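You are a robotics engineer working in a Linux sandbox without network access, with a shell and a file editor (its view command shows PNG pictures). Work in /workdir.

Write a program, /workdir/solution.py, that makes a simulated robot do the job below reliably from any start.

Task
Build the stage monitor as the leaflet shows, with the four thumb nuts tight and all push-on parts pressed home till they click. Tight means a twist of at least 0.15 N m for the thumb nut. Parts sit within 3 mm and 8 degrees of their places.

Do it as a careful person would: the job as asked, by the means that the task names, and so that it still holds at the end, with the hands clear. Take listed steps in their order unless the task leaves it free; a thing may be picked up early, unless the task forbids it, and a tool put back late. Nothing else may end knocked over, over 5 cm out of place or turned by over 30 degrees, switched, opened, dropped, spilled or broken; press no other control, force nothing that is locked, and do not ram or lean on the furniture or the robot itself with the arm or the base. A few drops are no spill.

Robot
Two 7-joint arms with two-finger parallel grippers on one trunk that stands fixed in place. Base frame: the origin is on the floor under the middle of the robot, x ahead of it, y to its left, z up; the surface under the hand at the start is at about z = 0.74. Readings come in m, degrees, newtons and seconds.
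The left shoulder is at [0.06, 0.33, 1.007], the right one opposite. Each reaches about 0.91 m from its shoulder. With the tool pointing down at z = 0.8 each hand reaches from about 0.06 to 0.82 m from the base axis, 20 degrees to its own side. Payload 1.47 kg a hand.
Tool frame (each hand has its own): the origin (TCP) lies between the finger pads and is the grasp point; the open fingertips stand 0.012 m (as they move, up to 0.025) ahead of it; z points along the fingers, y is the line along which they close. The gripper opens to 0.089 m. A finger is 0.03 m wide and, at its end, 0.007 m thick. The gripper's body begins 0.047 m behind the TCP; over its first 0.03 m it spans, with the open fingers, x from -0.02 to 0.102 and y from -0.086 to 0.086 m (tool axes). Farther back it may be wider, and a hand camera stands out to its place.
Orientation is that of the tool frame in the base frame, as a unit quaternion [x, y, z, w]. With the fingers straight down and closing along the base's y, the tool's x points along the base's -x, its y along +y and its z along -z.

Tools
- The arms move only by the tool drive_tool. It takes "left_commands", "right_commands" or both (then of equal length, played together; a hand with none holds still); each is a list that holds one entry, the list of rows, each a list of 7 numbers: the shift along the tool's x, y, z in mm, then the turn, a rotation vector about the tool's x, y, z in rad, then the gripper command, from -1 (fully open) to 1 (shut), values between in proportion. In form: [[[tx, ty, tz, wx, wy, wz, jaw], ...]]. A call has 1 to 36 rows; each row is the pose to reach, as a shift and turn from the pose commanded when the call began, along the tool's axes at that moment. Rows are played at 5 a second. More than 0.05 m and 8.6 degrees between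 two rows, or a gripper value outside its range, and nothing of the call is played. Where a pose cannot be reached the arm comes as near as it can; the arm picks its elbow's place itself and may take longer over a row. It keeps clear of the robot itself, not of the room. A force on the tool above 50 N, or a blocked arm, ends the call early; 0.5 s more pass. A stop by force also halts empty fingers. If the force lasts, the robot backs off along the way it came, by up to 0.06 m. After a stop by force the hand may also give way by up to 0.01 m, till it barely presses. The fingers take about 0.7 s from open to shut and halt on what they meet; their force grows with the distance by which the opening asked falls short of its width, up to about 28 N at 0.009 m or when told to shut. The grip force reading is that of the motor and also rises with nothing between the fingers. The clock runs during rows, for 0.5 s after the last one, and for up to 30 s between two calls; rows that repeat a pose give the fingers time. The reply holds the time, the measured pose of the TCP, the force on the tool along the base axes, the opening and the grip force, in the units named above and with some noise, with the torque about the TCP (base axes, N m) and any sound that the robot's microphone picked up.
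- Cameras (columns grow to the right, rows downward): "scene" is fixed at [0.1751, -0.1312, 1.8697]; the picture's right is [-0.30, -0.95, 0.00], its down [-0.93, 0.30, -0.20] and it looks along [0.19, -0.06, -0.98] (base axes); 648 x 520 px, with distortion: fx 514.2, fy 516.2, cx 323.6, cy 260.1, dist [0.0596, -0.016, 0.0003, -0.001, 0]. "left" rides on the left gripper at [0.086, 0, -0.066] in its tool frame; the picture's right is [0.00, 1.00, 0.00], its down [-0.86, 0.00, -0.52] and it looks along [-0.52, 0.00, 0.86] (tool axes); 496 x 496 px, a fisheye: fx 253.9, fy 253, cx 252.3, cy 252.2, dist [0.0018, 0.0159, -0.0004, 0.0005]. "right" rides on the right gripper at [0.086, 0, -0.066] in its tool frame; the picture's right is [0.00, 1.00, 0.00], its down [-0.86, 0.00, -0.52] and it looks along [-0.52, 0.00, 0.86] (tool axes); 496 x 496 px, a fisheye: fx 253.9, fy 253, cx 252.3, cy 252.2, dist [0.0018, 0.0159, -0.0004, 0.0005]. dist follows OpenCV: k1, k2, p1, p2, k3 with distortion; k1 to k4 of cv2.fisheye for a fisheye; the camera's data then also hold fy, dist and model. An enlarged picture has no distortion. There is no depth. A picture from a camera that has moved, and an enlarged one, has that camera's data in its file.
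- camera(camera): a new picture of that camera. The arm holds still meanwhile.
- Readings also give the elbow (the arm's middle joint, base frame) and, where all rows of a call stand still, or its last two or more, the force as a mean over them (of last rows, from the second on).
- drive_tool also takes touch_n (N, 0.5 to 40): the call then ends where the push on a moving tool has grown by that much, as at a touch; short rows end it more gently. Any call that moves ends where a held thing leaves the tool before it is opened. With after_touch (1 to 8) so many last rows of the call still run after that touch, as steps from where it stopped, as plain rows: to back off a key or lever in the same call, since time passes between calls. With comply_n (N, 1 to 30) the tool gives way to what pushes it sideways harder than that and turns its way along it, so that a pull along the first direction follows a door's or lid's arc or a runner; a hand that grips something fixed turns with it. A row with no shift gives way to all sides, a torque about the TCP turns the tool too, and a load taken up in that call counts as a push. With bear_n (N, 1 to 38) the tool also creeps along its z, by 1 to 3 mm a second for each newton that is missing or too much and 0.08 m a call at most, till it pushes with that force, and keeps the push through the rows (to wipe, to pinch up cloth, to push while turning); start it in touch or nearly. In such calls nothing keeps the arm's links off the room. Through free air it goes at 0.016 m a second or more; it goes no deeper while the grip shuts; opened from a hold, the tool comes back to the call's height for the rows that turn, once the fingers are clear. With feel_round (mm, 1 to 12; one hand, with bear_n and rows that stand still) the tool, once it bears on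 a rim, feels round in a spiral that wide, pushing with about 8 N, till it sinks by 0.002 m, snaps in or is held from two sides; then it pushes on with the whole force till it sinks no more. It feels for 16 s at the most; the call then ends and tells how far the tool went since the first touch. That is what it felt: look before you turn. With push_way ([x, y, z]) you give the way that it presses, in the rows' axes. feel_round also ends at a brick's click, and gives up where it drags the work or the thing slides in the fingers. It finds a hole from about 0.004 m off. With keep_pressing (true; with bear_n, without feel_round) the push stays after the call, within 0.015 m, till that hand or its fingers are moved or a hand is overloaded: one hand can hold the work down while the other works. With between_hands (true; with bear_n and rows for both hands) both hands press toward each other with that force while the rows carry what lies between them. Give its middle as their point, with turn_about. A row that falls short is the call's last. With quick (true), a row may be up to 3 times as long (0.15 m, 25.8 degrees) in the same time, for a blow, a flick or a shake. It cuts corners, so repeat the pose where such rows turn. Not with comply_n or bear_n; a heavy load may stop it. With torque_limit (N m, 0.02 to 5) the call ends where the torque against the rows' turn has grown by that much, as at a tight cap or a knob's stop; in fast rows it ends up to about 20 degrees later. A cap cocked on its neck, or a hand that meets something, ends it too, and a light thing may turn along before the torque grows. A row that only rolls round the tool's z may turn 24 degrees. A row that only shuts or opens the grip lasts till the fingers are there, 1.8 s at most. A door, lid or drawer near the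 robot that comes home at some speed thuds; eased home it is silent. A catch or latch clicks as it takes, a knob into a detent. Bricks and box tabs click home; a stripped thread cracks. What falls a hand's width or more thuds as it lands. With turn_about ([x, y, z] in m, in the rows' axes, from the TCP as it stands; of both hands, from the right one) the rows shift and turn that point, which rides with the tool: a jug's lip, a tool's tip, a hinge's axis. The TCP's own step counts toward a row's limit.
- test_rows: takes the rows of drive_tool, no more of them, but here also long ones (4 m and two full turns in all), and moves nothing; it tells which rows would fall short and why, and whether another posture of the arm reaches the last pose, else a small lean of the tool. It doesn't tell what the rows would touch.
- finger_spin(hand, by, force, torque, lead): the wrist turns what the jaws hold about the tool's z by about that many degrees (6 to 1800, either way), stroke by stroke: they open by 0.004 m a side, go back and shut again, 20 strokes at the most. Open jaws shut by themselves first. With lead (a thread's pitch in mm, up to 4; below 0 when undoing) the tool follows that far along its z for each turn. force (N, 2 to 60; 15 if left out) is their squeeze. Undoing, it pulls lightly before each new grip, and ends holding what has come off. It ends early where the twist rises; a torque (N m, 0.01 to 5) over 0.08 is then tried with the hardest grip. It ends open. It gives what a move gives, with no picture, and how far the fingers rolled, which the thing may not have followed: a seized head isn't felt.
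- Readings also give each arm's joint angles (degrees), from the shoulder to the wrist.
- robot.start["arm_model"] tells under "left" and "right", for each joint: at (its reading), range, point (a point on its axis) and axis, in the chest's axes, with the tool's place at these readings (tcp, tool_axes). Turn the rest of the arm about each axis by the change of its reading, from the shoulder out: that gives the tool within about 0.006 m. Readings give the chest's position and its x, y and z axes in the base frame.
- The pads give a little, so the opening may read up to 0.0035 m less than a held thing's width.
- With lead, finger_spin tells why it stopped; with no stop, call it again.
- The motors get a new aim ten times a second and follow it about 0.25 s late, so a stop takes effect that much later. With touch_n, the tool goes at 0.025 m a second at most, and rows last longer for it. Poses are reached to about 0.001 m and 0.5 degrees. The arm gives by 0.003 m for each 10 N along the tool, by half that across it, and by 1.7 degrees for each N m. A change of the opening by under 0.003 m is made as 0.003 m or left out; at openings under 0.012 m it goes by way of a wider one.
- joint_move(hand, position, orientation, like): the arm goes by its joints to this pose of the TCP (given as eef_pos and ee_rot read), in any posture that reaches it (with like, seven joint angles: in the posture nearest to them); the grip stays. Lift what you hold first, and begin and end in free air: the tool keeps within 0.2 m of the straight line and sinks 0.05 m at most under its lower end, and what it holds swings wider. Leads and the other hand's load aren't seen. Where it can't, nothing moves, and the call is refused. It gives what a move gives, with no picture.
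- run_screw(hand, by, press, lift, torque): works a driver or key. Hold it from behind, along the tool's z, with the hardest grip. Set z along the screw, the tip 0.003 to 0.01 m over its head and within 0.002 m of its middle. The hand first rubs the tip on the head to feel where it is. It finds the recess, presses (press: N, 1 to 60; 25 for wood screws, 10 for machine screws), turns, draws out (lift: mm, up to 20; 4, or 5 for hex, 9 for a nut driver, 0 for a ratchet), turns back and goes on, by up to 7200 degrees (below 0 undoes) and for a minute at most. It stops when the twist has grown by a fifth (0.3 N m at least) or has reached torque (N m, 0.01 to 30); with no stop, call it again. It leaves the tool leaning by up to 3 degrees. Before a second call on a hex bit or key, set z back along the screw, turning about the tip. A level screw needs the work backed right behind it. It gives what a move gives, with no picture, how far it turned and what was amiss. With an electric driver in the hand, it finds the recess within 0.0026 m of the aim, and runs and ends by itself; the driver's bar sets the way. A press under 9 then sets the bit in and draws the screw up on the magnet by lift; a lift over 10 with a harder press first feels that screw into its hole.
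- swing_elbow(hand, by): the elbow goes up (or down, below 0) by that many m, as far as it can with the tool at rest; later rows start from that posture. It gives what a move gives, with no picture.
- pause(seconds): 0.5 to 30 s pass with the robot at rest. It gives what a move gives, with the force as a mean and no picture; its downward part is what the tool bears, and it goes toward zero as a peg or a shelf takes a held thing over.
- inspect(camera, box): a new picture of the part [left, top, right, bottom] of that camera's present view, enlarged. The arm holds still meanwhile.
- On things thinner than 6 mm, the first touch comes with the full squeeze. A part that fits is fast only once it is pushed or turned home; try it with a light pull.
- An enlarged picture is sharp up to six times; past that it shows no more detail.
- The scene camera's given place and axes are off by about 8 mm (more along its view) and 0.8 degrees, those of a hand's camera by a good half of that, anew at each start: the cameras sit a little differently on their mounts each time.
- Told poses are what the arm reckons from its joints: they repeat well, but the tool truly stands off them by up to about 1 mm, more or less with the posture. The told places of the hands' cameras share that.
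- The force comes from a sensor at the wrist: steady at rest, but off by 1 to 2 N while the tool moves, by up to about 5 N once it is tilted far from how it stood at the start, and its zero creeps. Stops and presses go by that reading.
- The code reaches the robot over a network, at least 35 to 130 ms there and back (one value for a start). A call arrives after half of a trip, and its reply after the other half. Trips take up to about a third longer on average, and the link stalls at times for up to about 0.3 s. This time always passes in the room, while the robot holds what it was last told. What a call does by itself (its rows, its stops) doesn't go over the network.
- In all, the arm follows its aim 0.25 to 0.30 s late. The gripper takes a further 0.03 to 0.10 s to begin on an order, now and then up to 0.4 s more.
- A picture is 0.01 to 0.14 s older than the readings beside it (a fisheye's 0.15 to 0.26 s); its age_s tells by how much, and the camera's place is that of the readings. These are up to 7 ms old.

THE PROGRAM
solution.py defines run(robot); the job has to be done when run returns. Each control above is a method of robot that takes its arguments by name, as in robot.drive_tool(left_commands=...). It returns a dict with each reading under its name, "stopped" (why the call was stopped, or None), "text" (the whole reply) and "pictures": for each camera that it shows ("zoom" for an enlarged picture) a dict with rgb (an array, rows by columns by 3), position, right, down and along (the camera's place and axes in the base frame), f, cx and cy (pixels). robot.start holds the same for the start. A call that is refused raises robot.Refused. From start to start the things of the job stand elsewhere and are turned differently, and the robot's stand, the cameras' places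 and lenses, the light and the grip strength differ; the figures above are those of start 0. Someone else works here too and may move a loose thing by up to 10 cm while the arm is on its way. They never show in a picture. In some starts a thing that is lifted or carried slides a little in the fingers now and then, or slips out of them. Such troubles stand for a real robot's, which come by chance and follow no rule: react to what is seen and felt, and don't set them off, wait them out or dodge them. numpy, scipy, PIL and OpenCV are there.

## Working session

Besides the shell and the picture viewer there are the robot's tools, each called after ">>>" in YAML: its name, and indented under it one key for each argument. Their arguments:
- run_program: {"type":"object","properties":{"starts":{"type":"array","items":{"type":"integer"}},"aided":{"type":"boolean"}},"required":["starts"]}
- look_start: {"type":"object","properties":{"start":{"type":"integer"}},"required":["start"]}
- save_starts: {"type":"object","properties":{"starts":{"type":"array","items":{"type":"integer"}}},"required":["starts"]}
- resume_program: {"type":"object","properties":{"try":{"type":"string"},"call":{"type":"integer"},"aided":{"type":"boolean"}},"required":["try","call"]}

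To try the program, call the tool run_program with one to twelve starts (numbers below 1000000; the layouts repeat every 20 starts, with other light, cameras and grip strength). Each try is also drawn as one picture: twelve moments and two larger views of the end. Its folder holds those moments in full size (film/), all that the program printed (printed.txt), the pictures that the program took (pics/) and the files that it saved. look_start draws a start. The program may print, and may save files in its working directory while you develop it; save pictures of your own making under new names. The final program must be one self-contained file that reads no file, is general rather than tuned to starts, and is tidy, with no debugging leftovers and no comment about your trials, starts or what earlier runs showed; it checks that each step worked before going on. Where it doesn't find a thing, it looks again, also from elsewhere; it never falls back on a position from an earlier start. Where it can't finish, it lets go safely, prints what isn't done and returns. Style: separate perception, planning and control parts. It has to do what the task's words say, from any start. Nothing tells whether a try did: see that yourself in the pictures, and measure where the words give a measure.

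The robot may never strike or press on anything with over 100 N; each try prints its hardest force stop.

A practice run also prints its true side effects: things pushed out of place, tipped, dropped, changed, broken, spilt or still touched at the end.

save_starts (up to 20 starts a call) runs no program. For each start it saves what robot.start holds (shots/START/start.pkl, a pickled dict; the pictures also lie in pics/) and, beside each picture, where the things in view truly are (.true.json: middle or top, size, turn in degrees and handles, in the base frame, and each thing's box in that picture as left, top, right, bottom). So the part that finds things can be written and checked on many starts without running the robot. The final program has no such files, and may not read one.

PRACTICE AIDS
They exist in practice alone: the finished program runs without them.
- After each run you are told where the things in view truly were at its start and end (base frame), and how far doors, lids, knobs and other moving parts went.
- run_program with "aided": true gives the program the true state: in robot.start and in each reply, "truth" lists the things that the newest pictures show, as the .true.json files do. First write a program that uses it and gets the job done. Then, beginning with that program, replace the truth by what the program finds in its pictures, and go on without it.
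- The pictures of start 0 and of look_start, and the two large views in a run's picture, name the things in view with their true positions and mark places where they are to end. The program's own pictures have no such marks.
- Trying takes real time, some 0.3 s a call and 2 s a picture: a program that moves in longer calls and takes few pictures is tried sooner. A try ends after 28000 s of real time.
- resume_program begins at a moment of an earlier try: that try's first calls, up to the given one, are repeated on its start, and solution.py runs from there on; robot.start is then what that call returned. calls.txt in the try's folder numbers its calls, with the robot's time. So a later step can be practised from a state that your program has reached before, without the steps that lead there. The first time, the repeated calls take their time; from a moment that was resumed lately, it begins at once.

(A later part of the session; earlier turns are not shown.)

```bash
cd /workdir; cat src/g_job.py
```

```text
@dataclass
class Load:
    """A part in a hand, and the move that it is on."""
    hand: Hand
    move: Move
    gripped: Pose  # in the tool's frame, as the fingers shut on it
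    held: Pose  # likewise, as it was last seen

    @property
    def kind(self):
        return self.move.thing.kind

    @property
    def thing(self):
        return Thing(self.kind, self.hand.pose @ self.held)

    @property
    def is_held(self):
        return self.hand.holds(self.move.grip)

    @property
    def shape(self):
        return self.held(skin(self.kind.solid, 0.008))


class Carrier:
    """Takes loose parts up and puts them down, in their seats or elsewhere."""

    def __init__(self, crew, scout):
        self.crew, self.scout, self.bench, self.planner = crew, scout, crew.bench, crew.planner
        self.load = None

    def fetch(self, kind, place):
        """Takes up a part of the kind in a grip that can bring it to its seat."""
        for _ in range(5):
            self.scout.find([kind])
            things, seat = self.bench.of_kind(kind), self.bench.seat(place)
            if not things:
                raise Mishap("it is nowhere to be seen")
            if move := self.planner.to_seat(things, seat):
                return self.pick(move)
            for thing in things if kind is BAR else ():
                if moves := self.planner.relay(thing, seat):
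                    self.pick(moves[0])
                    return self.hand_over(moves[1])
            self.rearrange(things, seat)
        raise Mishap("it still lies awkwardly")

    def rearrange(self, things, seat):
        """Lays one of the things so that it is easier to take, or else takes a neighbour away."""
        neighbours = [other for other in self.bench.loose if other not in things
                      and np.linalg.norm(other.middle - things[0].middle)
                      < other.kind.size + things[0].kind.size + 0.01]
        for thing in things + neighbours:
            goal = seat if thing in things else self.bench.seat(thing.kind.seats[0])
            if move := self.planner.detour(thing, goal) or self.planner.rescue(thing):
                self.pick(move)
                self.set_down(move.aim, move.put.joints)
                return self.scout.find([thing.kind])
        self.bench.last_seen = things[0].middle
        self.bench.distrust(things[0])
        raise Mishap("no hand can get a grip on it")

    def sight(self, hand, thing, views):
        """The thing as a new look shows it, together with the earlier views if they agree."""
        hand.look()
        view = hand.camera.close_up(thing)
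        now = refine(thing, [*views, view], 4 * MM)
        if now.support < 0.7 * thing.support:
            now = best([now, refine(now, [view], 3 * MM, rise=0.3)])
        if now.support > max(0.55 * thing.support, 0.3):
            views.append(view)
            return Thing(thing.kind, now.pose, thing.support)
        if views and self.planner.daring:
            return thing  # it was seen a moment ago; a wall or a rim may now hide it
        raise Mishap("it is no longer where it was")

    def pick(self, move):
        """Comes down on a loose thing, following it by sight, and grips it."""
        thing, grip, views = move.thing, move.grip, []
        hold = thing.pose(move.hold)

        def tool_for(now):
            twist = now.pose.R @ thing.pose.R.T
            spin = turn_z(bearing((twist[0, 0] + twist[1, 1], twist[1, 0] - twist[0, 1])))
            return Pose(now.pose(move.hold), spin) @ move.pick.tool.shifted(-hold)

        self.bench.last_seen = thing.middle
        hand = self.crew.approach(move.pick, grip.gap)
        try:
            now = self.sight(hand, thing, views)
            clear = thing.top[2] - hold[2] + grip.depth + 0.012
            if self.crew.lower(hand, tool_for(now).shifted(UP * clear), move.pick.joints):
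                raise Mishap("the hand met something on the way down")
            now = self.sight(hand, now, views)
        finally:
            self.bench.forget(thing)
        if is_reversed(now, views[-1]):
            self.bench.loose.append(now.reversed)
            raise Mishap("it lies the other way up")
        tool = tool_for(now)
        if hand.feel(tool.shifted(UP * move.pick.lift), 5):
            if hand.pose.p[2] > tool.p[2] + 3.5 * MM:
                raise Mishap("the fingers met something on the way down")
            hand.glide(hand.pose.shifted(UP * MM))
        self.grip(hand, now, move)

    def grip(self, hand, thing, move):
        """Shuts the fingers on the thing, which centres it between them."""
        hand.set_gap(0)
        if not hand.holds(move.grip):
            hand.set_gap(move.grip.gap)
            self.bench.distrust(thing)
            raise Mishap("the fingers did not close on it")
        held = hand.pose.inverse() @ thing.pose
        held = held.shifted((0, -held(move.hold)[1], 0))
        self.load = Load(hand, move, held, held)

    def lower(self, pose, joints):
        """Takes the load to that pose; tells whether it touched something on the way down."""
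        load = self.load
        touched = self.crew.lower(load.hand, pose @ load.held.inverse(), joints, load.shape)
        self.check_load()
        return touched

    def check_load(self):
        if not self.load.is_held:
            raise Mishap("it slipped out of the fingers")

    def sight_load(self, spread, margin=0.3):
        """Takes anew how the load sits in the fingers, from where the hand has just looked.

        That it has slid far is believed only if this fits better by the margin.
        """
        load = self.load
        thing = Thing(load.kind, load.hand.pose @ load.gripped)
        view = load.hand.camera.close_up(thing)
        pivot = load.hand.pose @ Pose(load.move.grip.on_pad)
        now = adjust(thing, [view], pivot, spread, 3 * MM)
        if now.support < 0.55:
            starts = [Thing(load.kind, thing.pose.shifted(-UP * slide * MM)) for slide in (0, 3, 6)]
            slid = best(adjust(start, [view], pivot, np.multiply(spread, 2), 5 * MM)
                        for start in starts)
            if now.support < 0.3 or slid.support > now.support + margin:
                now = slid
        if now.support < 0.3:
            raise Mishap("it has shifted in the fingers")
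        load.held = load.hand.pose.inverse() @ now.pose

    def let_go(self):
        load, self.load = self.load, None
        self.bench.last_seen = load.thing.middle
        load.hand.set_gap(load.move.grip.gap)

    def set_down(self, pose, joints):
        """Lays the load down at that pose, or on whatever it meets above it."""
        if not self.lower(pose.shifted(UP * 0.012), joints):
            self.load.hand.feel(self.load.hand.aim.shifted(-UP * 0.016), 4)
        self.let_go()

    def put_back(self):
        """Empties the hand: a part that it still holds goes back to where it lay."""
        if self.load and not self.load.is_held:
            self.let_go()
        if load := self.load:
            pose, joints = load.move.thing.pose, load.move.pick.joints
            if pose.p[2] > SWING_HEIGHT:
                pose, joints = self.planner.spare_place(load.hand.side, load.thing, load.held)
            self.crew.call(load.hand.side)
            self.set_down(pose, joints)

    def hand_over(self, move):
        """Holds up the bar that is in one hand, and takes it with the other."""
        giver, hand = self.load, self.crew.wake(move.pick.side)
        self.crew.carry(giver.hand, giver.move.put.tool, giver.move.put.joints, giver.shape)
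        self.check_load()
        giver.hand.look()
        self.sight_load((3, 1, 1, 10, 3, 1))
        giver.hand.glide(giver.move.aim @ giver.held.inverse())
        standoff, thing, views = move.pick.tool @ Pose((0, 0, -0.09)), giver.thing, []
        hand.set_gap(move.grip.gap)
        hand.swing(standoff, move.pick.joints)
        try:
            for back in (0.03, 0):
                hand.look()
                views.append(hand.camera.close_up(thing))
                thing = adjust(thing, views, move.pick.tool, (3, 3, 3, 4, 2, 2), 4 * MM)
                if hand.feel(thing.pose @ move.grip.tool @ Pose((0, 0, -back)), 5, 5 * MM):
                    raise Mishap("the taking hand met something")
            self.grip(hand, thing, move)
        except Mishap:
            hand.glide(standoff)
            raise
        giver.hand.set_gap(giver.move.grip.gap)
        giver.hand.glide(giver.hand.aim @ Pose((0, 0, -0.07)))
        self.crew.call(hand.side)

    def insert(self, place):
        """Lets the load down into its seat and lets go."""
        load, bench = self.load, self.bench
        hand, kind, put = load.hand, load.kind, load.move.put
        aim = bench.cabinet.inverse() @ load.move.aim
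        for attempt in range(5):
            if self.lower((bench.cabinet @ aim).shifted(UP * (kind.entry + 0.006)), put.joints):
                hand.glide(hand.pose.shifted(UP * 0.01))
            if not bench.sight_cabinet(hand.look(), bench.seat(place).p, [load.thing]):
                raise Mishap("the cabinet is not where it was")
            self.sight_load((2, 1, 1, 1.5, 4, 3), 0.05 if attempt % 2 else 0.3)
            tool = bench.cabinet @ aim @ load.held.inverse()
            enough = tool.p[2] + min(max(put.lift, kind.proud) + (2.5 + attempt) * MM, kind.play)
            hand.glide(tool.shifted(UP * (kind.entry + 0.003)))
            hand.feel(tool.shifted(UP * (put.lift - 1.5 * MM)), 4, 2 * MM)
            if hand.pose.p[2] > enough and (attempt or kind is not GASKET):
                hand.feel_round(8, 3 * MM)
            self.check_load()
            if hand.pose.p[2] < enough:
                return self.let_go()
            hand.glide(hand.pose.at_height(tool.p[2] + kind.entry + 0.006))
        raise Mishap("it does not go into its seat")


class Builder:
    """Works through the leaflet: has each part put in its seat, fastens it and checks it."""

    TRIES = 9
    NUT_TORQUE, NUT_PITCH = 0.22, 0.8  # N m, and mm a turn
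    PUSHES = (22, 38, None)  # N

    def __init__(self, robot):
        self.bench = Bench()
        self.crew = Crew(robot, self.bench)
        self.scout, self.planner = Scout(self.crew), self.crew.planner
        self.carrier = Carrier(self.crew, self.scout)
        self.to_do = [(kind, place) for kind in LEAFLET_ORDER for place in kind.seats]
        self.clicks_before = 0

    def build(self):
        if not self.persist("looking round", self.scout.get_bearings):
            return
        for step in list(self.to_do):
            if self.persist(step[0].name, self.fit, *step):
                self.to_do.remove(step)
            elif step not in self.bench.built:
                return

    def persist(self, name, task, *step):
        """Tries a task, each time a little differently, till it works; tells whether it did."""
        for attempt in range(self.TRIES):
            self.planner.daring = 0.5 * attempt
            try:
                if attempt:
                    self.recover(step)
                task(*step)
                return True
            except (Mishap, ValueError, cv2.error) as mishap:  # a picture may also upset a fit
                print(f"{name}: {mishap}")
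        return False

    def recover(self, step):
        """Frees the hands after a mishap, and finds out whether the step's part is in its seat."""
        self.carrier.put_back()
        self.crew.back_off(self.crew.working)
        if step in self.bench.built and not self.scout.confirm(*step):
            self.bench.built.remove(step)
        elif self.bench.cabinet_lost:
            self.scout.find_cabinet()

    def fit(self, kind, place):
        if (kind, place) not in self.bench.built:
            self.carrier.fetch(kind, place)
            self.clicks_before = self.crew.clicks
            self.carrier.insert(place)
            self.bench.built.append((kind, place))
        if kind.press_gap is not None:
            self.fasten(kind, place)
        self.crew.rise(self.crew.working)
        self.examine(kind, place)

    def examine(self, kind, place):
        hand = self.crew.working
        if not (self.bench.sight_cabinet(hand.look(), self.bench.seat(place).p)
                and self.bench.shows_seated(hand.camera, kind, place)):
            raise Mishap("it is not to be seen in its seat")

    def fasten(self, kind, place):
        """Screws or presses home the part that stands in its seat, and gauges it by touch.

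        A nut gets a second turn from a new grip, at the height that the gauge gives.
        """
        seat = self.bench.seat(place)
        stance = self.planner.pressing(kind, place, self.crew.working.side)
        hand = self.crew.approach(stance, kind.press_gap)
        self.examine(kind, place)
        home = stance.tool.shifted(self.bench.seat(place).p - seat.p)
        self.crew.carry(hand, home.shifted(UP * (kind.play + 0.01)), stance.joints)
        proud = self.gauge(hand, home)
        for _ in range(2 if kind is NUT else 1):
            if kind is not NUT:
                self.press(hand)
            elif not self.tighten(hand, home.shifted(UP * proud)):
                if proud < 3 * MM:  # upside down, a nut slides down its stud and never bites
                    self.bench.built.remove((kind, place))
                    self.bench.loose.append(Thing(kind, self.bench.seat(place)).reversed)
                raise Mishap("it turns without getting tight")
            hand.glide(hand.pose.at_height(home.p[2] + proud + 5 * MM))
            home = hand.aim.at_height(home.p[2])
            hand.set_gap(kind.press_gap)
            proud = self.gauge(hand, home)
        if kind is not NUT and self.crew.clicks == self.clicks_before:
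            raise Mishap("it did not click")
        if proud > 3 * MM:
            raise Mishap(f"it stands {proud / MM:.0f} mm too high")

    def gauge(self, hand, home):
        """How far above the pose home the fingertips touch what is under them."""
        if not hand.feel(hand.aim.at_height(home.p[2] - 5 * MM), 4, 2 * MM):
            raise Mishap("the fingertips do not find it")
        return hand.pose.p[2] - home.p[2]

    def press(self, hand):
        """Pushes harder and harder till the part has clicked."""
        for force in self.PUSHES:
            hand.push_down(force)
            if self.crew.clicks > self.clicks_before:
                return

    def tighten(self, hand, top):
        """Runs a nut down and tells whether it got tight; at top the shut fingertips touch it."""
        hand.glide(top.shifted(UP * 5 * MM))
        hand.set_gap(NUT.width + 0.01)
        tool = top.shifted(-UP * 6 * MM)
        if hand.feel(tool, 5) and hand.pose.p[2] > tool.p[2] + 3 * MM:
            raise Mishap("the fingers do not get round it")
        return any(hand.screw(self.NUT_TORQUE, self.NUT_PITCH) for _ in range(4))

    def stand_clear(self):
        self.carrier.put_back()
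        for hand in self.crew.hands.values():
            self.crew.rise(hand)


def run(robot):
    builder = Builder(robot)
    builder.build()
    builder.persist("letting go", builder.stand_clear)
    for kind, place in builder.to_do:
        seated = (kind, place) in builder.bench.built
        state = "in its seat but not shown to be fast" if seated else "not fitted"
        print(f"Not done: the {kind.name} at {place[:2]} mm on the cabinet is {state}.")
```

```bash
cd /workdir; cat src/b_things.py
```

```text
# ======================================================================================
# The things of the job
# ======================================================================================

TABLE = 0.74
CABINET_TOP = TABLE + 0.1
TRAY_FLOOR = TABLE + 0.005
WOOD = np.array([195.0, 155.0, 105.0])  # pictures are balanced so that the baffle has this colour


@dataclass(frozen=True)
class Tone:
    """Turns colours into a number that is high on one material; 0.1 is a faint step."""
    measure: object
    least: float = -9.0  # the material never reads lower than this
    signed: bool = True  # if not, there are three numbers, and any change in them counts

    def __neg__(self):
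        return Tone(lambda rgb: -self.measure(rgb))


def hue(weights, least):
    """A tone that does not depend on brightness."""
    return Tone(lambda rgb: rgb @ np.float32(weights) / (rgb.sum(-1) + 30), least)


ANY = Tone(lambda rgb: np.log(rgb + 20) / 2, signed=False)
DARK = Tone(lambda rgb: -np.log(rgb.max(-1) + 15) / 2, -2.42)
PALE = Tone(lambda rgb: np.log(rgb.min(-1) + 15) / 2, 2.2)
GLEAM = Tone(lambda rgb: np.maximum(PALE.measure(rgb), 2.33) * 1.5, 3.5)
WOODY = Tone(lambda rgb: (rgb @ np.float32([[1, -0.7], [0, 0], [-0.5, 2.6]])).min(-1) / 120, 0.2)
BLUE = hue((0, -1.5, 1.5), 0.1)
RED = hue((1.3, -1.6, 0.3), 0.15)
YELLOW = hue((0.5, 1, -1.5), 0.2)
TEAL = hue((-1.6, 0.8, 0.8), 0.08)


# Shapes are convex pieces, each given by its corners; their arguments are in millimetres.
def ring(radius, z, x=0, y=0, count=48):
    a = np.linspace(0, 2 * np.pi, count, endpoint=False)
    return np.c_[x + radius * np.cos(a), y + radius * np.sin(a), np.full(count, z)] * MM


def drum(*profile, x=0, y=0):
    """A body of revolution through (radius, height) pairs."""
    return np.vstack([ring(radius, z, x, y) for radius, z in profile])


def block(xs, ys, zs):
    return np.array(list(itertools.product(xs, ys, zs))) * MM


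def rod(start, end, radius):
    circle = ring(radius, 0, count=16) @ turn_onto(UP, np.subtract(end, start)).T
    return np.vstack([circle + np.array(point) * MM for point in (start, end)])


def lugged_plate(*heights):
    """The outline that gasket and woofer share."""
    return np.vstack([ring(radius, z, x, y) for z in heights
                      for x, y, radius in [(0, 0, 58), *((x, y, 9) for x, y in LUGS)]])


def bent_bar(radius, foot):
    bend = [(60 + 12 * np.cos(a), 0, 29 + 12 * np.sin(a)) for a in np.linspace(0, np.pi / 2, 3)]
    path = [(72, 0, foot), *bend]
    path += [(-x, y, z) for x, y, z in path[::-1]]
    return [rod(start, end, radius) for start, end in zip(path, path[1:])]


@dataclass
class Patch:
    """Convex pieces whose joint outline shows in a tone."""
    tone: Tone
    pieces: list
    behind: list = ()  # pieces that may hide some of that outline
    slack: float = 1.0  # above 1 for a gleam, whose edges shift with the light
    side: int = 0  # 1 if it shows only from above its top, -1 if only from below that

    def shows_to(self, eye):
        heights = self.pieces[0][:, 2]
        # Edge-on, a face is a mere line.
        grazing = 0 if np.ptp(heights) else 0.3 * np.hypot(*eye[:2])
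        return not self.side or self.side * (eye[2] - heights.max()) >= grazing


@dataclass(eq=False)
class Kind:
    """A kind of thing, in its own frame: the origin under its middle, z up as it is fitted."""
    name: str
    patches: list
    solid: list
    lying: list = ()  # other patches, if it looks different on its side
    count: int = 1
    grain: float = 1.3 * MM  # the pixel size at which it is searched for
    symmetry: float = 0  # the turn about z that leaves it alike; 0 for a round thing
    rests: list = ((0, 0),)  # how it is laid out: (tilt about x, mm that a rack lifts it)
    tumbles: list = ((45, 0), (90, 0), (135, 0), (180, 0))  # how it may lie after a fall
    circle: tuple = ()  # of a plate: the tone, radius and height in mm of the ring in its middle
    mouth: tuple = ()  # of a small part: radii in mm within and round the hole in its underside
    least_support: float = 0.55  # of its outline, for it to be believed
    shiny: bool = False  # without a colour of its own, so that other edges can pass for it
    hold: tuple = ()  # the point, in mm, on which the pads close
    headings: tuple = (0,)  # of the tool as it holds, beyond those that symmetry gives
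    width: float = 0  # of what the pads close on
    depth: float = 4.5 * MM  # how far the fingertips reach past the hold
    seats: list = ()  # in mm: a part's places on the cabinet, or a tray's places for the bars
    entry: float = 0  # how far above its seat it begins to engage
    leeway: float = 0  # how far above its seat it may be let go
    proud: float = MM  # how far above its seat it rests till it is fastened
    press_gap: float = None  # the opening at which the fingertips bear on its top
    side: str = "right"  # of the cabinet, where it is looked for first

    def looks(self, pose):
        return self.lying if self.lying and pose.axis[2] < 0.7 else self.patches

    @cached_property
    def corners(self):
        return np.vstack(self.solid)

    @cached_property
    def middle(self):
        return (self.corners.min(0) + self.corners.max(0)) / 2

    @cached_property
    def core(self):
        """The middle of its longest piece."""
        return max(self.solid, key=lambda piece: np.ptp(piece, axis=0).max()).mean(0)

    @cached_property
    def size(self):
        return np.linalg.norm(self.corners - self.middle, axis=1).max()

    @property
    def play(self):
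        """The most that it stands above its seat once it has gone in."""
        return max(self.leeway, self.proud) + 2.5 * MM

    @cached_property
    def seated(self):
        """The kind as it shows in its seat, without what the baffle hides."""
        floor = (-1, -1, -self.seats[0][2] * MM)
        return replace(self, patches=[
            replace(patch, pieces=[np.maximum(piece, floor) for piece in patch.pieces])
            for patch in self.patches])


@dataclass(eq=False)
class Thing:
    kind: Kind
    pose: Pose
    support: float = 1.0  # the share of its outline that the pictures bear out

    @property
    def middle(self):
        return self.pose(self.kind.middle)

    @property
    def tilt(self):
        return angle_between(self.pose.axis, UP)

    @property
    def has_tumbled(self):
        return all(abs(self.tilt - tilt) > 20 for tilt, _ in self.kind.rests)

    @property
    def reversed(self):
        """The same thing, taken to lie the other way up."""
        flip = Pose(self.kind.middle, turn((np.pi, 0, 0))) @ Pose(-self.kind.middle)
        return replace(self, pose=self.pose @ flip)

    @property
    def pieces(self):
        return [self.pose(piece) for piece in self.kind.solid]

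    @property
    def top(self):
        """The middle of its highest part."""
        corners = self.pose(self.kind.corners)
        return corners[corners[:, 2] > corners[:, 2].max() - 0.5 * MM].mean(0)

    @property
    def foot(self):
        """The point under its middle that is level with its lowest part."""
        return np.r_[self.middle[:2], self.pose(self.kind.corners)[:, 2].min()]

    def covers(self, points):
        """Which points lie within its extent as seen from above."""
        local, corners = self.pose.local(points)[..., :2], self.kind.corners[:, :2]
        return ((local > corners.min(0)) & (local < corners.max(0))).all(-1)


LUGS = [(-45, -45), (45, 45), (-45, 45), (45, -45)]
STUDS = [(x, y + 62) for x, y in LUGS]
CORNER_PINS = [(-79, -134), (79, -134), (79, 134), (-79, 134)]
HOLES = [(0, 62, 49), (0, -60, 20.5), (-62, -82, 16.2), (62, -82, 16.2), (-66, -14, 5.2),
         (-72, 39, 4.2), (-72, 85, 4.2), (72, 39, 4.2), (72, 85, 4.2)]

CABINET = Kind(
    "cabinet", grain=4 * MM, symmetry=360,
    patches=[Patch(WOODY, [block((-95, 95), (-150, 150), (0,))]),
             *(Patch(-WOODY, [ring(r, 0, x, y)]) for x, y, r in HOLES)],
    solid=[block((-95, 95), (-150, 150), (-100, 0)), drum((3, 0), (3, 12.5), y=-124),
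           *(drum((2.5, 0), (2.5, 17), x=x, y=y) for x, y in STUDS),
           *(drum((4, 0), (4, 8.5), x=x, y=y) for x, y in CORNER_PINS)])

# The leaflet is a tent card; its origin is the middle of the foot that faces the robot.
LEAFLET = Kind("leaflet", [], [block((x - 3, 270), (-215, 215), (0, 2 * x + 40))
                               for x in range(0, 130, 20)])
# Round the cabinet's first place: the strip of table that is worked on, and the far left corner,
# which the hands keep out of.
WORK_AREA = Kind("work area", [], [block((-208, 360), (-650, 490), (0,))])
KEEP_OUT = np.array([(140, 455, 600), (370, 250, 600), (900, 250, 600), (140, 900, 600)]) * MM


def tray(name, tone, racks, seats=()):
    rims = [*(block((-160, 160), (y * 119, y * 125), (0, 12)) for y in (-1, 1)),
            *(block((x * 154, x * 160), (-125, 125), (0, 12)) for x in (-1, 1))]
    return Kind(name, [Patch(tone, [block((-160, 160), (-125, 125), (0, 11))]),
                       *(Patch(-tone, [rack]) for rack in racks)],
                [block((-160, 160), (-125, 125), (0, 5)), *rims, *racks],
                grain=4 * MM, symmetry=360, seats=seats)


TRAYS = {
    "right": tray("teal tray", TEAL, [block((15, 45), (-100, -70), (5, 24))]),
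    "left": tray("yellow tray", YELLOW,
                 [*(block((x - 11, x + 11), (-107, -37), (5, 19)) for x in (-27, 117)),
                  *(block((x - 4, x + 4), (-22, 114), (5, 13)) for x in (-104, -49))],
                 seats=[(45, -50.3, 8), (45, -92.3, 8)])}

TUBE_SOLID = [drum((15, 0), (16, 3), (16, 49)), drum((21, 48.5), (21, 58.5))]
TUBE = Kind(
    "port tube", [Patch(DARK, TUBE_SOLID)], TUBE_SOLID, count=2, grain=2.5 * MM,
    rests=[(0, 0), (84, 0), (180, 0)], tumbles=[(60, 0), (110, 0)], least_support=0.5,
    hold=(0, 0, 53.5), width=42 * MM, seats=[(-62, -82, -48.5), (62, -82, -48.5)],
    entry=48.5 * MM, leeway=23 * MM, press_gap=34 * MM)

GASKET = Kind(
    "gasket",
    [Patch(RED, [lugged_plate(0, 5)]), Patch(-RED, [ring(48, 5)]),
     *(Patch(ANY, [ring(3.3, 5, x, y)]) for x, y in LUGS)],
    [lugged_plate(0, 5)], grain=2.5 * MM, symmetry=90, rests=[(0, 0), (0, 8)],
    tumbles=[], circle=(RED, 48, 5), least_support=0.45,
    hold=(0, 51.5, 2.5), headings=(0, 180), width=11 * MM, depth=3.5 * MM,
    seats=[(0, 62, 0)], entry=17 * MM, leeway=3 * MM, side="left")

WOOFER_PLUG = drum((11, 45), (11, 64), (8, 71), (2, 74))
WOOFER = Kind(
    "woofer",
    [Patch(DARK, [lugged_plate(47, 50)]), Patch(YELLOW, [ring(38.2, 49.7)], [WOOFER_PLUG]),
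     *(Patch(ANY, [ring(3.3, 50, x, y)], [WOOFER_PLUG]) for x, y in LUGS)],
    [lugged_plate(46, 50), drum((30, 0), (46, 46)), WOOFER_PLUG], grain=2.5 * MM, symmetry=90,
    tumbles=[], circle=(YELLOW, 38.2, 49.7), least_support=0.45,
    hold=(0, 0, 58), headings=range(0, 90, 15), width=22 * MM, depth=6 * MM,
    seats=[(0, 62, -41)], entry=41 * MM, leeway=2 * MM, side="left")

NUT_SOLID = [drum((10, 0), (10, 10.8), (9.5, 11.7))]
NUT = Kind(
    "thumb nut",
    [*(Patch(ANY, [ring(radius, z)], side=side)
       for z, side in ((11.7, 1), (0, -1)) for radius in (9.6, 2.7)), Patch(ANY, NUT_SOLID)],
    NUT_SOLID, count=4, grain=1.1 * MM, tumbles=[(45, 0), (90, 0)], mouth=(3.25, 4.05), shiny=True,
    hold=(0, 0, 7.5), width=21 * MM, depth=4 * MM, seats=[(x, y, 8.5) for x, y in STUDS],
    entry=8.5 * MM, leeway=4.5 * MM, proud=4.4 * MM, press_gap=0)

TWEETER_BODY = drum((18.5, 0), (18.5, 17.5))
TWEETER_FLANGE = drum((25, 17.5), (25, 28), (23.7, 29.7))
TWEETER = Kind(
    "tweeter",
    [Patch(ANY, [ring(23.7, 29.7)], side=1),
     Patch(DARK, [drum((12, 29.7), (10.4, 32.2), (6, 35), (0.5, 36))], side=1),
     Patch(DARK, [TWEETER_BODY], [TWEETER_FLANGE * (1.04, 1.04, 1)], side=1),
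     Patch(DARK, [TWEETER_BODY], side=-1), Patch(ANY, [TWEETER_FLANGE], [TWEETER_BODY], side=-1)],
    [TWEETER_BODY, TWEETER_FLANGE], grain=1.8 * MM,
    tumbles=[(35, 0), (70, 0), (100, 0), (135, 0), (170, 0)],
    hold=(0, 0, 24), width=50 * MM, depth=5 * MM, seats=[(0, -60, -19)], entry=19 * MM,
    leeway=8 * MM)

HORN_SOLID = [drum((28.8, 0), (29, 24.2))]
HORN = Kind(
    "horn", [Patch(BLUE, HORN_SOLID)], HORN_SOLID, grain=2 * MM, hold=(0, 0, 16),
    width=58 * MM, depth=7 * MM, seats=[(0, -60, 0)], entry=16 * MM, leeway=6 * MM,
    proud=2 * MM, press_gap=47 * MM)

BAR_SOLID = [*bent_bar(5, 13), *(drum((2, 0), (4, 4), (4, 11), x=x) for x in (-72, 72)),
             *(drum((7, 11), (7, 13), x=x) for x in (-72, 72))]
BAR = Kind(
    "guard bar",
    [Patch(ANY, BAR_SOLID[3:4], BAR_SOLID[2:5:2]),
     Patch(ANY, [*BAR_SOLID[:3], BAR_SOLID[10]], BAR_SOLID[3:4]),
     Patch(ANY, [*BAR_SOLID[4:7], BAR_SOLID[9]], BAR_SOLID[3:4])],
    BAR_SOLID, count=2, grain=2 * MM, symmetry=180,
    lying=[Patch(GLEAM, bent_bar(2.7, 3), slack=2), Patch(ANY, BAR_SOLID[7:], BAR_SOLID[:7], 1.3)],
    rests=[(94, 0), (110, 0)], tumbles=[(70, 0), (130, 0)], least_support=0.5, shiny=True,
    hold=(30, 0, 41), headings=(0, 180), width=10 * MM, depth=7 * MM,
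    seats=[(0, 39, -11), (0, 85, -11)], entry=11 * MM, leeway=6 * MM, proud=1.5 * MM,
    press_gap=0, side="left")

FUSE_CAP, FUSE_STEM = drum((8.5, 18.2), (8.5, 32)), drum((3, 0), (5, 3), (5, 18.2))
FUSE = Kind(
    "fuse", [Patch(RED, [FUSE_CAP]), Patch(ANY, [FUSE_STEM], [drum((9.5, 17.2), (9.5, 32))])],
    [FUSE_CAP, FUSE_STEM], rests=[(0, 1), (88, 0)], tumbles=[(60, 0), (110, 0), (180, 0)],
    least_support=0.62, hold=(0, 0, 25), width=17 * MM, seats=[(-66, -14, -18)],
    entry=18 * MM, leeway=10 * MM, proud=6.5 * MM, press_gap=0)

KNOB_SOLID = [drum((11.5, 0), (11.5, 16.3))]
KNOB = Kind(
    "level knob",
    [Patch(PALE, [ring(11.4, 16.3)], side=1), Patch(ANY, KNOB_SOLID),
     *(Patch(ANY, [ring(radius, 0)], side=-1) for radius in (11.4, 3.3))],
    KNOB_SOLID, mouth=(2.5, 4.5), shiny=True,
    hold=(0, 0, 10), width=23 * MM, depth=5 * MM, seats=[(0, -124, 2)],
    entry=10.5 * MM, leeway=4 * MM, proud=1.5 * MM, press_gap=0)

BUMPER_SOLID = [drum((11.1, 0), (11, 8.5), (10.7, 13.3), (4, 16))]
BUMPER = Kind(
    "bumper", [Patch(DARK, BUMPER_SOLID)], BUMPER_SOLID, count=4, mouth=(3.2, 5.8),
    least_support=0.62, hold=(0, 0, 8), width=22 * MM, seats=[(x, y, 0) for x, y in CORNER_PINS],
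    entry=8.5 * MM, leeway=2.5 * MM, press_gap=0)

LEAFLET_ORDER = [TUBE, GASKET, WOOFER, NUT, TWEETER, HORN, BAR, FUSE, KNOB, BUMPER]
SEARCH_ORDER = [WOOFER, GASKET, BAR, HORN, TUBE, TWEETER, FUSE, NUT, KNOB, BUMPER]

FULL_GAP = 0.0889
LENS = np.array([0.086, 0, -0.066])  # in the tool's frame, as are the pieces below
HAND_BODY = [
    np.vstack([block((-22, 27), (-54, 54), (-45,)), block((-40, 40), (-50, 50), (-150,))]),
    drum((42, -150), (42, -185)), drum((42, -185), (60, -215), (60, -290)),
    block((-61, -30), (-22, 22), (-79, -122)),
    np.vstack([block((68, 108), (-19, 19), (-80,)), block((92,), (-19, 19), (-62, -102)),
               block((35,), (-8, 8), (-112, -130))])]


def fingertip(gap):
    """How far the fingertips stand ahead of the TCP; they swing on 55 mm links."""
    return np.sqrt(0.055 ** 2 - (gap / 2 - 0.009) ** 2) - 0.03


def finger_pieces(gap):
    """Convex pieces that cover both fingers."""
    y, z = gap / 2 / MM, fingertip(gap) / MM
    pad = block((-15, 15), (y, y + 7), (z, z - 42))
    backing = block((-9, 9), (y, y + 14), (z - 8, z - 42))
    inner_link = np.vstack([block((-16, 16), (y + 2, y + 16), (z - 40,)),
                            block((-16, 16), (10, 28), (-60,))])
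    outer_link = np.vstack([block((-8, 8), (y + 6, y + 18), (z - 42,)),
                            block((-8, 8), (40, 54 + 0.75 * y), (z - 66, z - 82))])
    return [piece * (1, side, 1) for piece in (pad, backing, inner_link, outer_link)
            for side in (1, -1)]
```

```bash
cd /workdir; cat src/d2_plan.py
```

```text
class Relief:
    """The height of everything on the table, on a grid of millimetres."""

    CORNER, SHAPE = np.array([0.0, -1.0]), (1500, 1000)
    MARGIN_COSTS = {1: 3.0, 3: 1.0, 5: 0.3, 9: 0.0}  # of passing things so many mm away

    def __init__(self, pieces):
        heights = np.full(self.SHAPE, TABLE, np.float32)
        for piece in sorted(pieces, key=lambda piece: piece[:, 2].max()):
            hull = cv2.convexHull(np.int32((piece[:, :2] - self.CORNER) / MM * 16))
            cv2.fillConvexPoly(heights, hull, float(piece[:, 2].max()), shift=4)
        self.heights = heights
        discs = [cv2.getStructuringElement(cv2.MORPH_ELLIPSE, (2 * margin + 1,) * 2)
                 for margin in self.MARGIN_COSTS]
        self.widened = [cv2.dilate(heights, disc) for disc in discs]

    def cells(self, points):
        cells = np.rint((points[..., :2] - self.CORNER) / MM).astype(int)
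        columns, rows = np.moveaxis(cells, -1, 0)
        return np.clip(rows, 0, self.SHAPE[0] - 1), np.clip(columns, 0, self.SHAPE[1] - 1)

    def lifts(self, poses, shape):
        """For each margin and pose, how far the shape must be lifted to be clear of everything."""
        points = np.array([pose(shape) for pose in poses])
        cells = self.cells(points)
        return np.array([(heights[cells] - points[..., 2]).max(1) for heights in self.widened])

    def room(self, level):
        """For each cell, how far it is from anything that stands higher than the level."""
        return cv2.distanceTransform(np.uint8(self.heights < level + 2 * MM), cv2.DIST_L2, 5) * MM

    def free_spot(self, tray):
        """The point of a tray's floor that is farthest from everything in it."""
        points = tray.pose(block(range(-110, 61, 5), range(-90, 91, 5), (5,)))
        return points[self.room(TRAY_FLOOR)[self.cells(points)].argmax()]


def skin(pieces, spacing):
    """Points all over the surfaces of convex pieces, about that far apart."""
    points = []
    for piece in pieces:
        for a, b, c in piece[ConvexHull(piece, qhull_options="QJ").simplices]:
            n = int(np.linalg.norm([b - a, c - b, a - c], axis=1).max() / spacing) + 1
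            points += [a + (b - a) * i / n + (c - a) * j / n
                       for i in range(n + 1) for j in range(n + 1 - i)]
    points = np.array(points)
    return points[np.unique(np.rint(points / spacing * 1.5), axis=0, return_index=True)[1]]


@cache
def hand_shape(*gaps):
    """Points on the hand with its fingers at each of the openings."""
    fingers = [finger_pieces(gap) for gap in gaps]
    return np.vstack([skin(HAND_BODY, 0.018), *(skin(pieces[4:], 0.012) for pieces in fingers),
                      *(skin(pieces[:4], 0.007) for pieces in fingers),
                      *(piece for pieces in fingers for piece in pieces)])


@dataclass
class Grip:
    """A way to hold a thing, in the thing's frame."""
    axes: np.ndarray  # of the tool
    hold: np.ndarray  # the point on which the pads close
    width: float  # of the thing there
    depth: float  # how far the fingertips reach past the hold
    offset: float = 0.0  # of the hold from the middle of the pads
    spare: float = 10 * MM  # how much wider than the thing the fingers come and go
    cost: float = 0.0
    give: float = 4.5 * MM  # how much less than the width the opening may read

    @property
    def on_pad(self):
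        """The hold in the tool's frame."""
        return np.array([self.offset, 0, fingertip(self.width) - self.depth])

    @cached_property
    def tool(self):
        return Pose(self.hold - self.axes @ self.on_pad, self.axes)

    @property
    def gap(self):
        return self.width + self.spare


@dataclass
class Stance:
    """A place for the tool of one side, which has to stay higher by lift to be clear."""
    side: str
    tool: Pose
    joints: np.ndarray
    lift: float
    cost: float

    def travel(self, other):
        """The cost of going from here to the other stance."""
        return abs(self.joints - other.joints).max() / 400


@dataclass
class Move:
    """A way for one hand to take a thing from one place to another."""
    thing: Thing
    grip: Grip
    pick: Stance
    put: Stance
    cost: float

    @property
    def hold(self):
        """The point on which the pads close, in the thing's frame."""
        return self.thing.pose.local(self.pick.tool(self.grip.on_pad))

    @property
    def aim(self):
        """The thing's pose at the end."""
        return self.put.tool @ self.pick.tool.inverse() @ self.thing.pose


def cheapest_first(choices):
    return sorted(choices, key=lambda choice: choice.cost)


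PAD_OFFSETS, SPARES = (0, 4, -4, 8, -8, 11, -11), (10, 6)  # mm


def grips(thing):
    """The ways to hold a thing as it lies in which it can be fitted."""
    kind, found = thing.kind, []
    lying = 45 < thing.tilt < 135 and not kind.circle
    base = 90 if lying else 0 if thing.tilt < 90 else 180
    for heading, lean, offset, deeper, spare in itertools.product(
            kind.headings, (0, 12, -12, 18, -18, 25, -25, 40, 55), PAD_OFFSETS,
            (0, 4, -2) if lying else (0, -2.5, -4.7), SPARES):
        cost = (abs(lean) / (80 if lying else 12) + (offset / 11) ** 2 * (0.6 if lying else 1.5)
                + (0.1 if deeper > 0 else deeper ** 2 / (5 if kind is GASKET else 10))
                + (10 - spare) * 0.2)
        found.append(Grip(facing(heading, base + lean), np.array(kind.hold) * MM, kind.width,
                          kind.depth + deeper * MM, offset * MM, spare * MM, cost))
    return cheapest_first(found)


def end_grips(thing):
    """The ways to pinch a round thing that lies on its side from end to end."""
    kind = thing.kind
    if kind.symmetry or not 45 < thing.tilt < 135:
        return []
    return [Grip(facing(0, roll=roll), kind.middle, 2 * kind.middle[2], depth * MM, offset * MM,
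                 spare * MM, 1.5 + (4.5 - depth) / 2 + (offset / 11) ** 2 + (10 - spare) * 0.2)
            for roll in (90, -90) for depth in (4.5, 3, 1.5, 0)
            for offset in PAD_OFFSETS for spare in SPARES]


def flat_grips(bar):
    """The ways to take a lying bar from above, with its legs toward the tool's -y."""
    axes = facing(bar.pose.heading)
    axes = bar.pose.R.T @ (axes if axes[:, 1] @ bar.pose.axis > 0 else turn_z(180) @ axes)
    return [Grip(axes, np.array([along * np.sign(axes[0, 0]), 0, BAR.hold[2]]) * MM, BAR.width,
                 depth * MM, 0, spare * MM,
                 abs(along - 22) / 25 + (7 - depth) / 4 + (10 - spare) * 0.2)
            for along in (22, 32, 42, -22, -32, -42) for depth in (7, 4, 2.5) for spare in SPARES]


def alike(kind, pose):
    """The poses that the kind's symmetry makes the same as this one."""
    if not kind.symmetry and abs(pose.axis[2]) < 0.9:
        level = unit(np.cross(UP, pose.axis))
        pose = Pose(pose.p, np.transpose([level, np.cross(pose.axis, level), pose.axis]))
    return [pose @ Pose(R=turn_z(angle)) for angle in range(0, 360, kind.symmetry or 15)]


def stances(arm, relief, tools, shape, leeway=0.0, slant=0.12):
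    """Those of the tool's poses in which the shape is clear, if lifted by leeway at most.

    slant is the sine of the steepest closing line that is allowed.
    """
    tools = [tool for tool in tools if abs(tool.R[2, 1]) < slant and tool.axis[2] < 0.2]
    if not tools:
        return []
    lifts = np.maximum(relief.lifts(tools, shape) + 0.8 * MM, 0)
    costs = np.array([*Relief.MARGIN_COSTS.values()])[:, None] + lifts / max(leeway, MM)
    costs[lifts > leeway] = np.inf
    clear = [(tool, lifts[costs[:, k].argmin(), k], costs[:, k].min())
             for k, tool in enumerate(tools) if np.isfinite(costs[:, k].min())]
    if not clear:
        return []
    joints, strain = arm.postures([tool.shifted(UP * rise)
                                   for rise in (0, 0.07) for tool, _, _ in clear])
    strain = strain.reshape(2, -1).max(0)
    strain[~(abs(joints[:len(clear), 6] - joints[len(clear):, 6]) < 60)] = np.inf
    return [Stance(arm.side, tool, q, lift, cost + load)
            for (tool, lift, cost), q, load in zip(clear, joints, strain) if np.isfinite(load)]


def sight_line(grip):
    """Points between the camera and a thing that is about to be gripped, in the tool's frame."""
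    return np.linspace(grip.on_pad, LENS - (0, 0, 0.025), 16)[3:]


def arch_over(heights):
    """The lowest heights that are nowhere under the given ones and have no dip."""
    count = len(heights)
    corners = ConvexHull(np.r_[np.c_[np.arange(count), heights], [[0, 0], [count - 1, 0]]]).vertices
    corners = np.sort(corners[corners < count])
    return np.interp(np.arange(count), corners, heights[corners])


class Planner:
    """Chooses hands, grips and ways that keep clear of what the bench is known to hold."""

    def __init__(self, arms, bench):
        self.arms, self.bench = arms, bench
        self.chance, self.daring = np.random.default_rng(0), 0.0

    def whim(self):
        """A random cost that grows with daring, so that a failed way is not tried over and over."""
        return self.daring * self.chance.random()

    def sides(self, point):
        """The hands in the order of their nearness to a point, each with a cost for using it."""
        across = self.bench.cabinet.local(point)[1]
        near, far = ("left", "right") if across > 0 else ("right", "left")
        return {near: 0.0, far: 2.0} if abs(across) < 0.22 and point[0] > 0.34 else {near: 0.0}

    def picks(self, thing, ways, relief):
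        """Yields each of the grips, in order, with its cost and stances for each hand that can."""
        kind, poses = thing.kind, alike(thing.kind, thing.pose)
        for grip in cheapest_first(ways):
            shape = np.vstack([hand_shape(grip.width, grip.gap), sight_line(grip)])
            free_to_level = not kind.symmetry and abs(grip.axes[2, 1]) < 0.5
            for side, cost in self.sides(thing.middle).items():
                found = stances(self.arms[side], relief, [pose @ grip.tool for pose in poses],
                                shape, 1.2 * MM, slant=0.12 if free_to_level else 0.6)
                yield grip, [replace(pick, cost=pick.cost + cost + self.whim()) for pick in found]

    def move(self, thing, picks, goal, leeway, relief, bound):
        """The cheapest way, at less cost than bound, to take the thing to the goal in one grip."""
        found = None
        for grip, choices in picks:
            if grip.cost > bound - 0.3:
                break
            if not choices:
                continue
            tools = [pose @ grip.tool for pose in alike(thing.kind, goal)]
            for put in stances(self.arms[choices[0].side], relief, tools,
                               hand_shape(grip.width, grip.gap), leeway):
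                put.cost += self.whim()
                for pick in choices:
                    cost = grip.cost + pick.cost + put.cost + pick.travel(put)
                    if cost < bound:
                        found, bound = Move(thing, grip, pick, put, cost), cost
        return found

    def to_seat(self, things, seat):
        """The best way to take one of the things straight to the seat, or None."""
        found, bound = None, 8 + 3 * self.daring
        for thing in things:
            relief = Relief(self.bench.pieces(without=thing))
            picks = self.picks(thing, grips(thing), relief)
            if move := self.move(thing, picks, seat, thing.kind.leeway, relief, bound):
                found, bound = move, move.cost
        return found

    def free_spots(self, kind, relief):
        """The freest point of each tray, first of the one that the kind comes in."""
        trays = sorted(self.bench.trays.values(),
                       key=lambda tray: tray.kind is not TRAYS[kind.side])
        return map(relief.free_spot, trays)

    def detour(self, thing, seat):
        """A move to a free spot from which the thing is easier to take to its seat, or None.

        A thing that is upside down may need two of these.
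        """
        kind, found, bound = thing.kind, None, np.inf
        relief = Relief(self.bench.pieces(without=thing))
        rests = [(tilt, lift) for tilt, lift in (*kind.rests, *kind.tumbles)
                 if not lift and (tilt == 0 or 65 < tilt < 100)]
        ways = grips(thing) + end_grips(thing)
        picks = [(grip, choices) for grip, choices in self.picks(thing, ways, relief) if choices]
        # Leaning pads reach lower than a small part does, so that one may have to fall a little.
        leeway = (12 if kind.size < 0.02 and thing.tilt > 135 else 3) * MM
        for spot in self.free_spots(kind, relief):
            for rest in rests:
                poses = list(resting_poses(kind, rest, spot))
                for pose in poses[::len(poses) // 8 or 1]:
                    laid = Thing(kind, pose)
                    first = self.move(thing, picks, pose, leeway, relief,
                                      min(bound, 12 + 3 * self.daring))
                    second = first and self.move(laid, self.picks(laid, grips(laid), relief), seat,
                                                 kind.leeway, relief, min(bound - first.cost, 6))
                    if second:
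                        found, bound = first, first.cost + second.cost
                    elif thing.tilt > 135:
                        found = found or first
            if found:
                break
        return found

    def rescue(self, thing):
        """A move that takes a round thing out of a tight corner to a free spot, or None.

        It is taken like a ball, from any side, and may turn as the fingers shut.
        """
        kind, relief = thing.kind, Relief(self.bench.pieces(without=thing))
        ball, width = Thing(kind, Pose(thing.middle - kind.middle)), 2 * kind.size
        ways = [replace(grip, hold=kind.middle, width=width, give=width - 6 * MM)
                for grip in grips(ball)]
        for spot in () if kind.symmetry else self.free_spots(kind, relief):
            goal = ball.pose.shifted(spot - thing.foot)
            if move := self.move(ball, self.picks(ball, ways, relief), goal, 6 * MM, relief, 15):
                return replace(move, thing=thing)
        return None

    def free_stance(self, side, tool):
        joints, strain = self.arms[side].postures([tool])
        return Stance(side, tool, joints[0], 0, strain[0])

    def relay(self, bar, seat):
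        """Two moves for a lying bar: one hand holds it up, the other takes it to its seat."""
        relief = Relief(self.bench.pieces(without=bar))
        giver = next(iter(self.sides(bar.middle)))
        taker, heading = ("right", 0) if giver == "left" else ("left", 180)
        offer = self.free_stance(giver, Pose(MEETING, facing(heading, roll=-45)))
        for grip in sorted(flat_grips(bar), key=lambda grip: grip.cost + self.whim()):
            picks = stances(self.arms[giver], relief, [bar.pose @ grip.tool],
                            hand_shape(BAR.width, grip.gap), (0.5 + self.daring) * MM)
            if not picks:
                continue
            offered = Thing(BAR, offer.tool @ grip.tool.inverse())
            hold = np.array(BAR.hold) * (-np.sign(grip.hold[0]), 1, 1) * MM
            other = Grip(facing(180 if grip.axes[0, 0] > 0 else 0), hold, BAR.width, BAR.depth)
            take = self.free_stance(taker, offered.pose @ other.tool)
            tools = [pose @ other.tool for pose in alike(BAR, seat)]
            puts = stances(self.arms[taker], relief, tools, hand_shape(BAR.width, other.gap),
                           BAR.leeway)
            if puts and np.isfinite(offer.cost + take.cost):
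                put = min(puts, key=lambda put: put.cost + take.travel(put))
                return Move(bar, grip, picks[0], offer, 0), Move(offered, other, take, put, 0)
        return None

    def spare_place(self, side, thing, held):
        """A free spot for a thing as it is held, and the arm's joint angles above that."""
        spot = Relief(self.bench.pieces()).free_spot(self.bench.trays[TRAYS[side]])
        pose = thing.pose.shifted(spot - thing.foot)
        return pose, self.gate(side, pose @ held.inverse(), 0)[1]

    def pressing(self, kind, place, side):
        """The best stance with the fingertips on a part that is home; that side is preferred."""
        seat, relief = self.bench.seat(place), Relief(self.bench.pieces())
        top = seat(UP * kind.corners[:, 2].max()) + UP * fingertip(kind.press_gap)
        tools = [Pose(top, facing(seat.heading + heading)) for heading in range(0, 360, 15)]
        shape = hand_shape(kind.press_gap) - (0, 0, MM)
        found = [stance for arm in self.arms.values()
                 for stance in stances(arm, relief, tools, shape)]
        if not found:
            raise Mishap("the fingers cannot get onto it")

        def cost(stance):
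            may_roll_off = kind is BAR and abs(stance.tool.R[:, 0] @ seat.R[:, 0]) > 0.75
            return stance.cost + 1.5 * (stance.side != side) + 3 * may_roll_off + self.whim()

        return min(found, key=cost)

    def route(self, side, start, joints, goal, goal_joints, shape):
        """Poses that carry the shape from start to goal, low but clear of everything between.

        The way bows toward the shoulder as far as the arm's reach needs.
        """
        arm = self.arms[side]
        count = 3 * int(max(np.linalg.norm(goal.p - start.p) / 0.03,
                            np.linalg.norm(goal_joints - joints) / 6) + 2) + 1
        postures = np.linspace(joints, goal_joints, count)
        turns = arm.forward(postures)[1]
        turns[[0, -1]] = start.R, goal.R
        relief = Relief([piece for piece in self.bench.pieces() if piece[:, 2].max() < 1.1])
        bulge = np.outer(np.sin(np.linspace(0, np.pi, count)), arm.inward(goal.p))

        def bowed(bow):
            places = np.linspace(start.p, goal.p, count) + bow * bulge
            lifts = relief.lifts(list(map(Pose, places, turns)), shape)[-1] + 0.018
            places[:, 2] = arch_over(places[:, 2] + np.maximum(lifts, 0))
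            return places[::3]

        def shortfalls(places):
            return np.isinf(arm.strain(arm.solve(places, turns[::3], postures[::3]))).sum()

        places = bowed(0)
        if shortfalls(places):
            places = min(map(bowed, np.arange(0, 0.17, 0.04)), key=shortfalls)
        corners = [start, *map(Pose, places, turns[::3]), goal]
        return [pose for a, b in zip(corners, corners[1:]) for pose in line(a, b, 0.04)]

    def gate(self, side, pose, gap):
        """A reachable pose like this one, high enough to swing to, and its joint angles."""
        arm = self.arms[side]
        pose = pose.shifted(UP * max(SWING_HEIGHT - pose(hand_shape(gap))[:, 2].min(), 0))
        inward = arm.inward(pose.p)
        found = arm.easiest([pose.shifted(inward * step) for step in np.arange(0, 0.2, 0.025)])
        if found is None:
            raise Mishap(f"the {side} hand cannot get there")
        return found

    def parking(self, side):
        """The poses and joint angles by which a hand gets out of the other one's way.

        It is drawn in first and turned outward only then, so that it sweeps no wide arc.
        """
        arm, middle = self.arms[side], self.bench.cabinet.p[1] if self.bench.cabinet else -0.2
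        drawn_in = Pose((0.3, middle - 0.43 * arm.mirror, 1.05), facing(180))
        pose, joints = self.gate(side, drawn_in, 0)
        angle = PARKING_ANGLE + arm.mirror * bearing(pose.p - arm.shoulder)
        if angle < 5:
            return [(pose, joints)]
        turned = np.r_[joints[0] - angle, joints[1:]]
        (place,), (axes,), _, _ = arm.forward(turned[None])
        return [(pose, joints), (Pose(place, axes), turned)]

    def vantage(self, side, target, heading, height):
        """A pose that looks down on the target, leaning if need be, and its joints; or None."""
        arm, R = self.arms[side], facing(heading)
        axis = np.cross(UP, arm.inward(target))
        leans = [turn(axis * np.radians(lean)) for lean in range(0, 41, 8)]
        poses = [Pose(target, lean @ R) @ Pose((-0.02, 0, (target[2] - height) / lean[2, 2]))
                 for lean in leans]
        lifts = Relief(self.bench.pieces()).lifts(poses, hand_shape(0, FULL_GAP))[-1]
        return arm.easiest([pose for pose, lift in zip(poses, lifts) if lift < -0.03])
```

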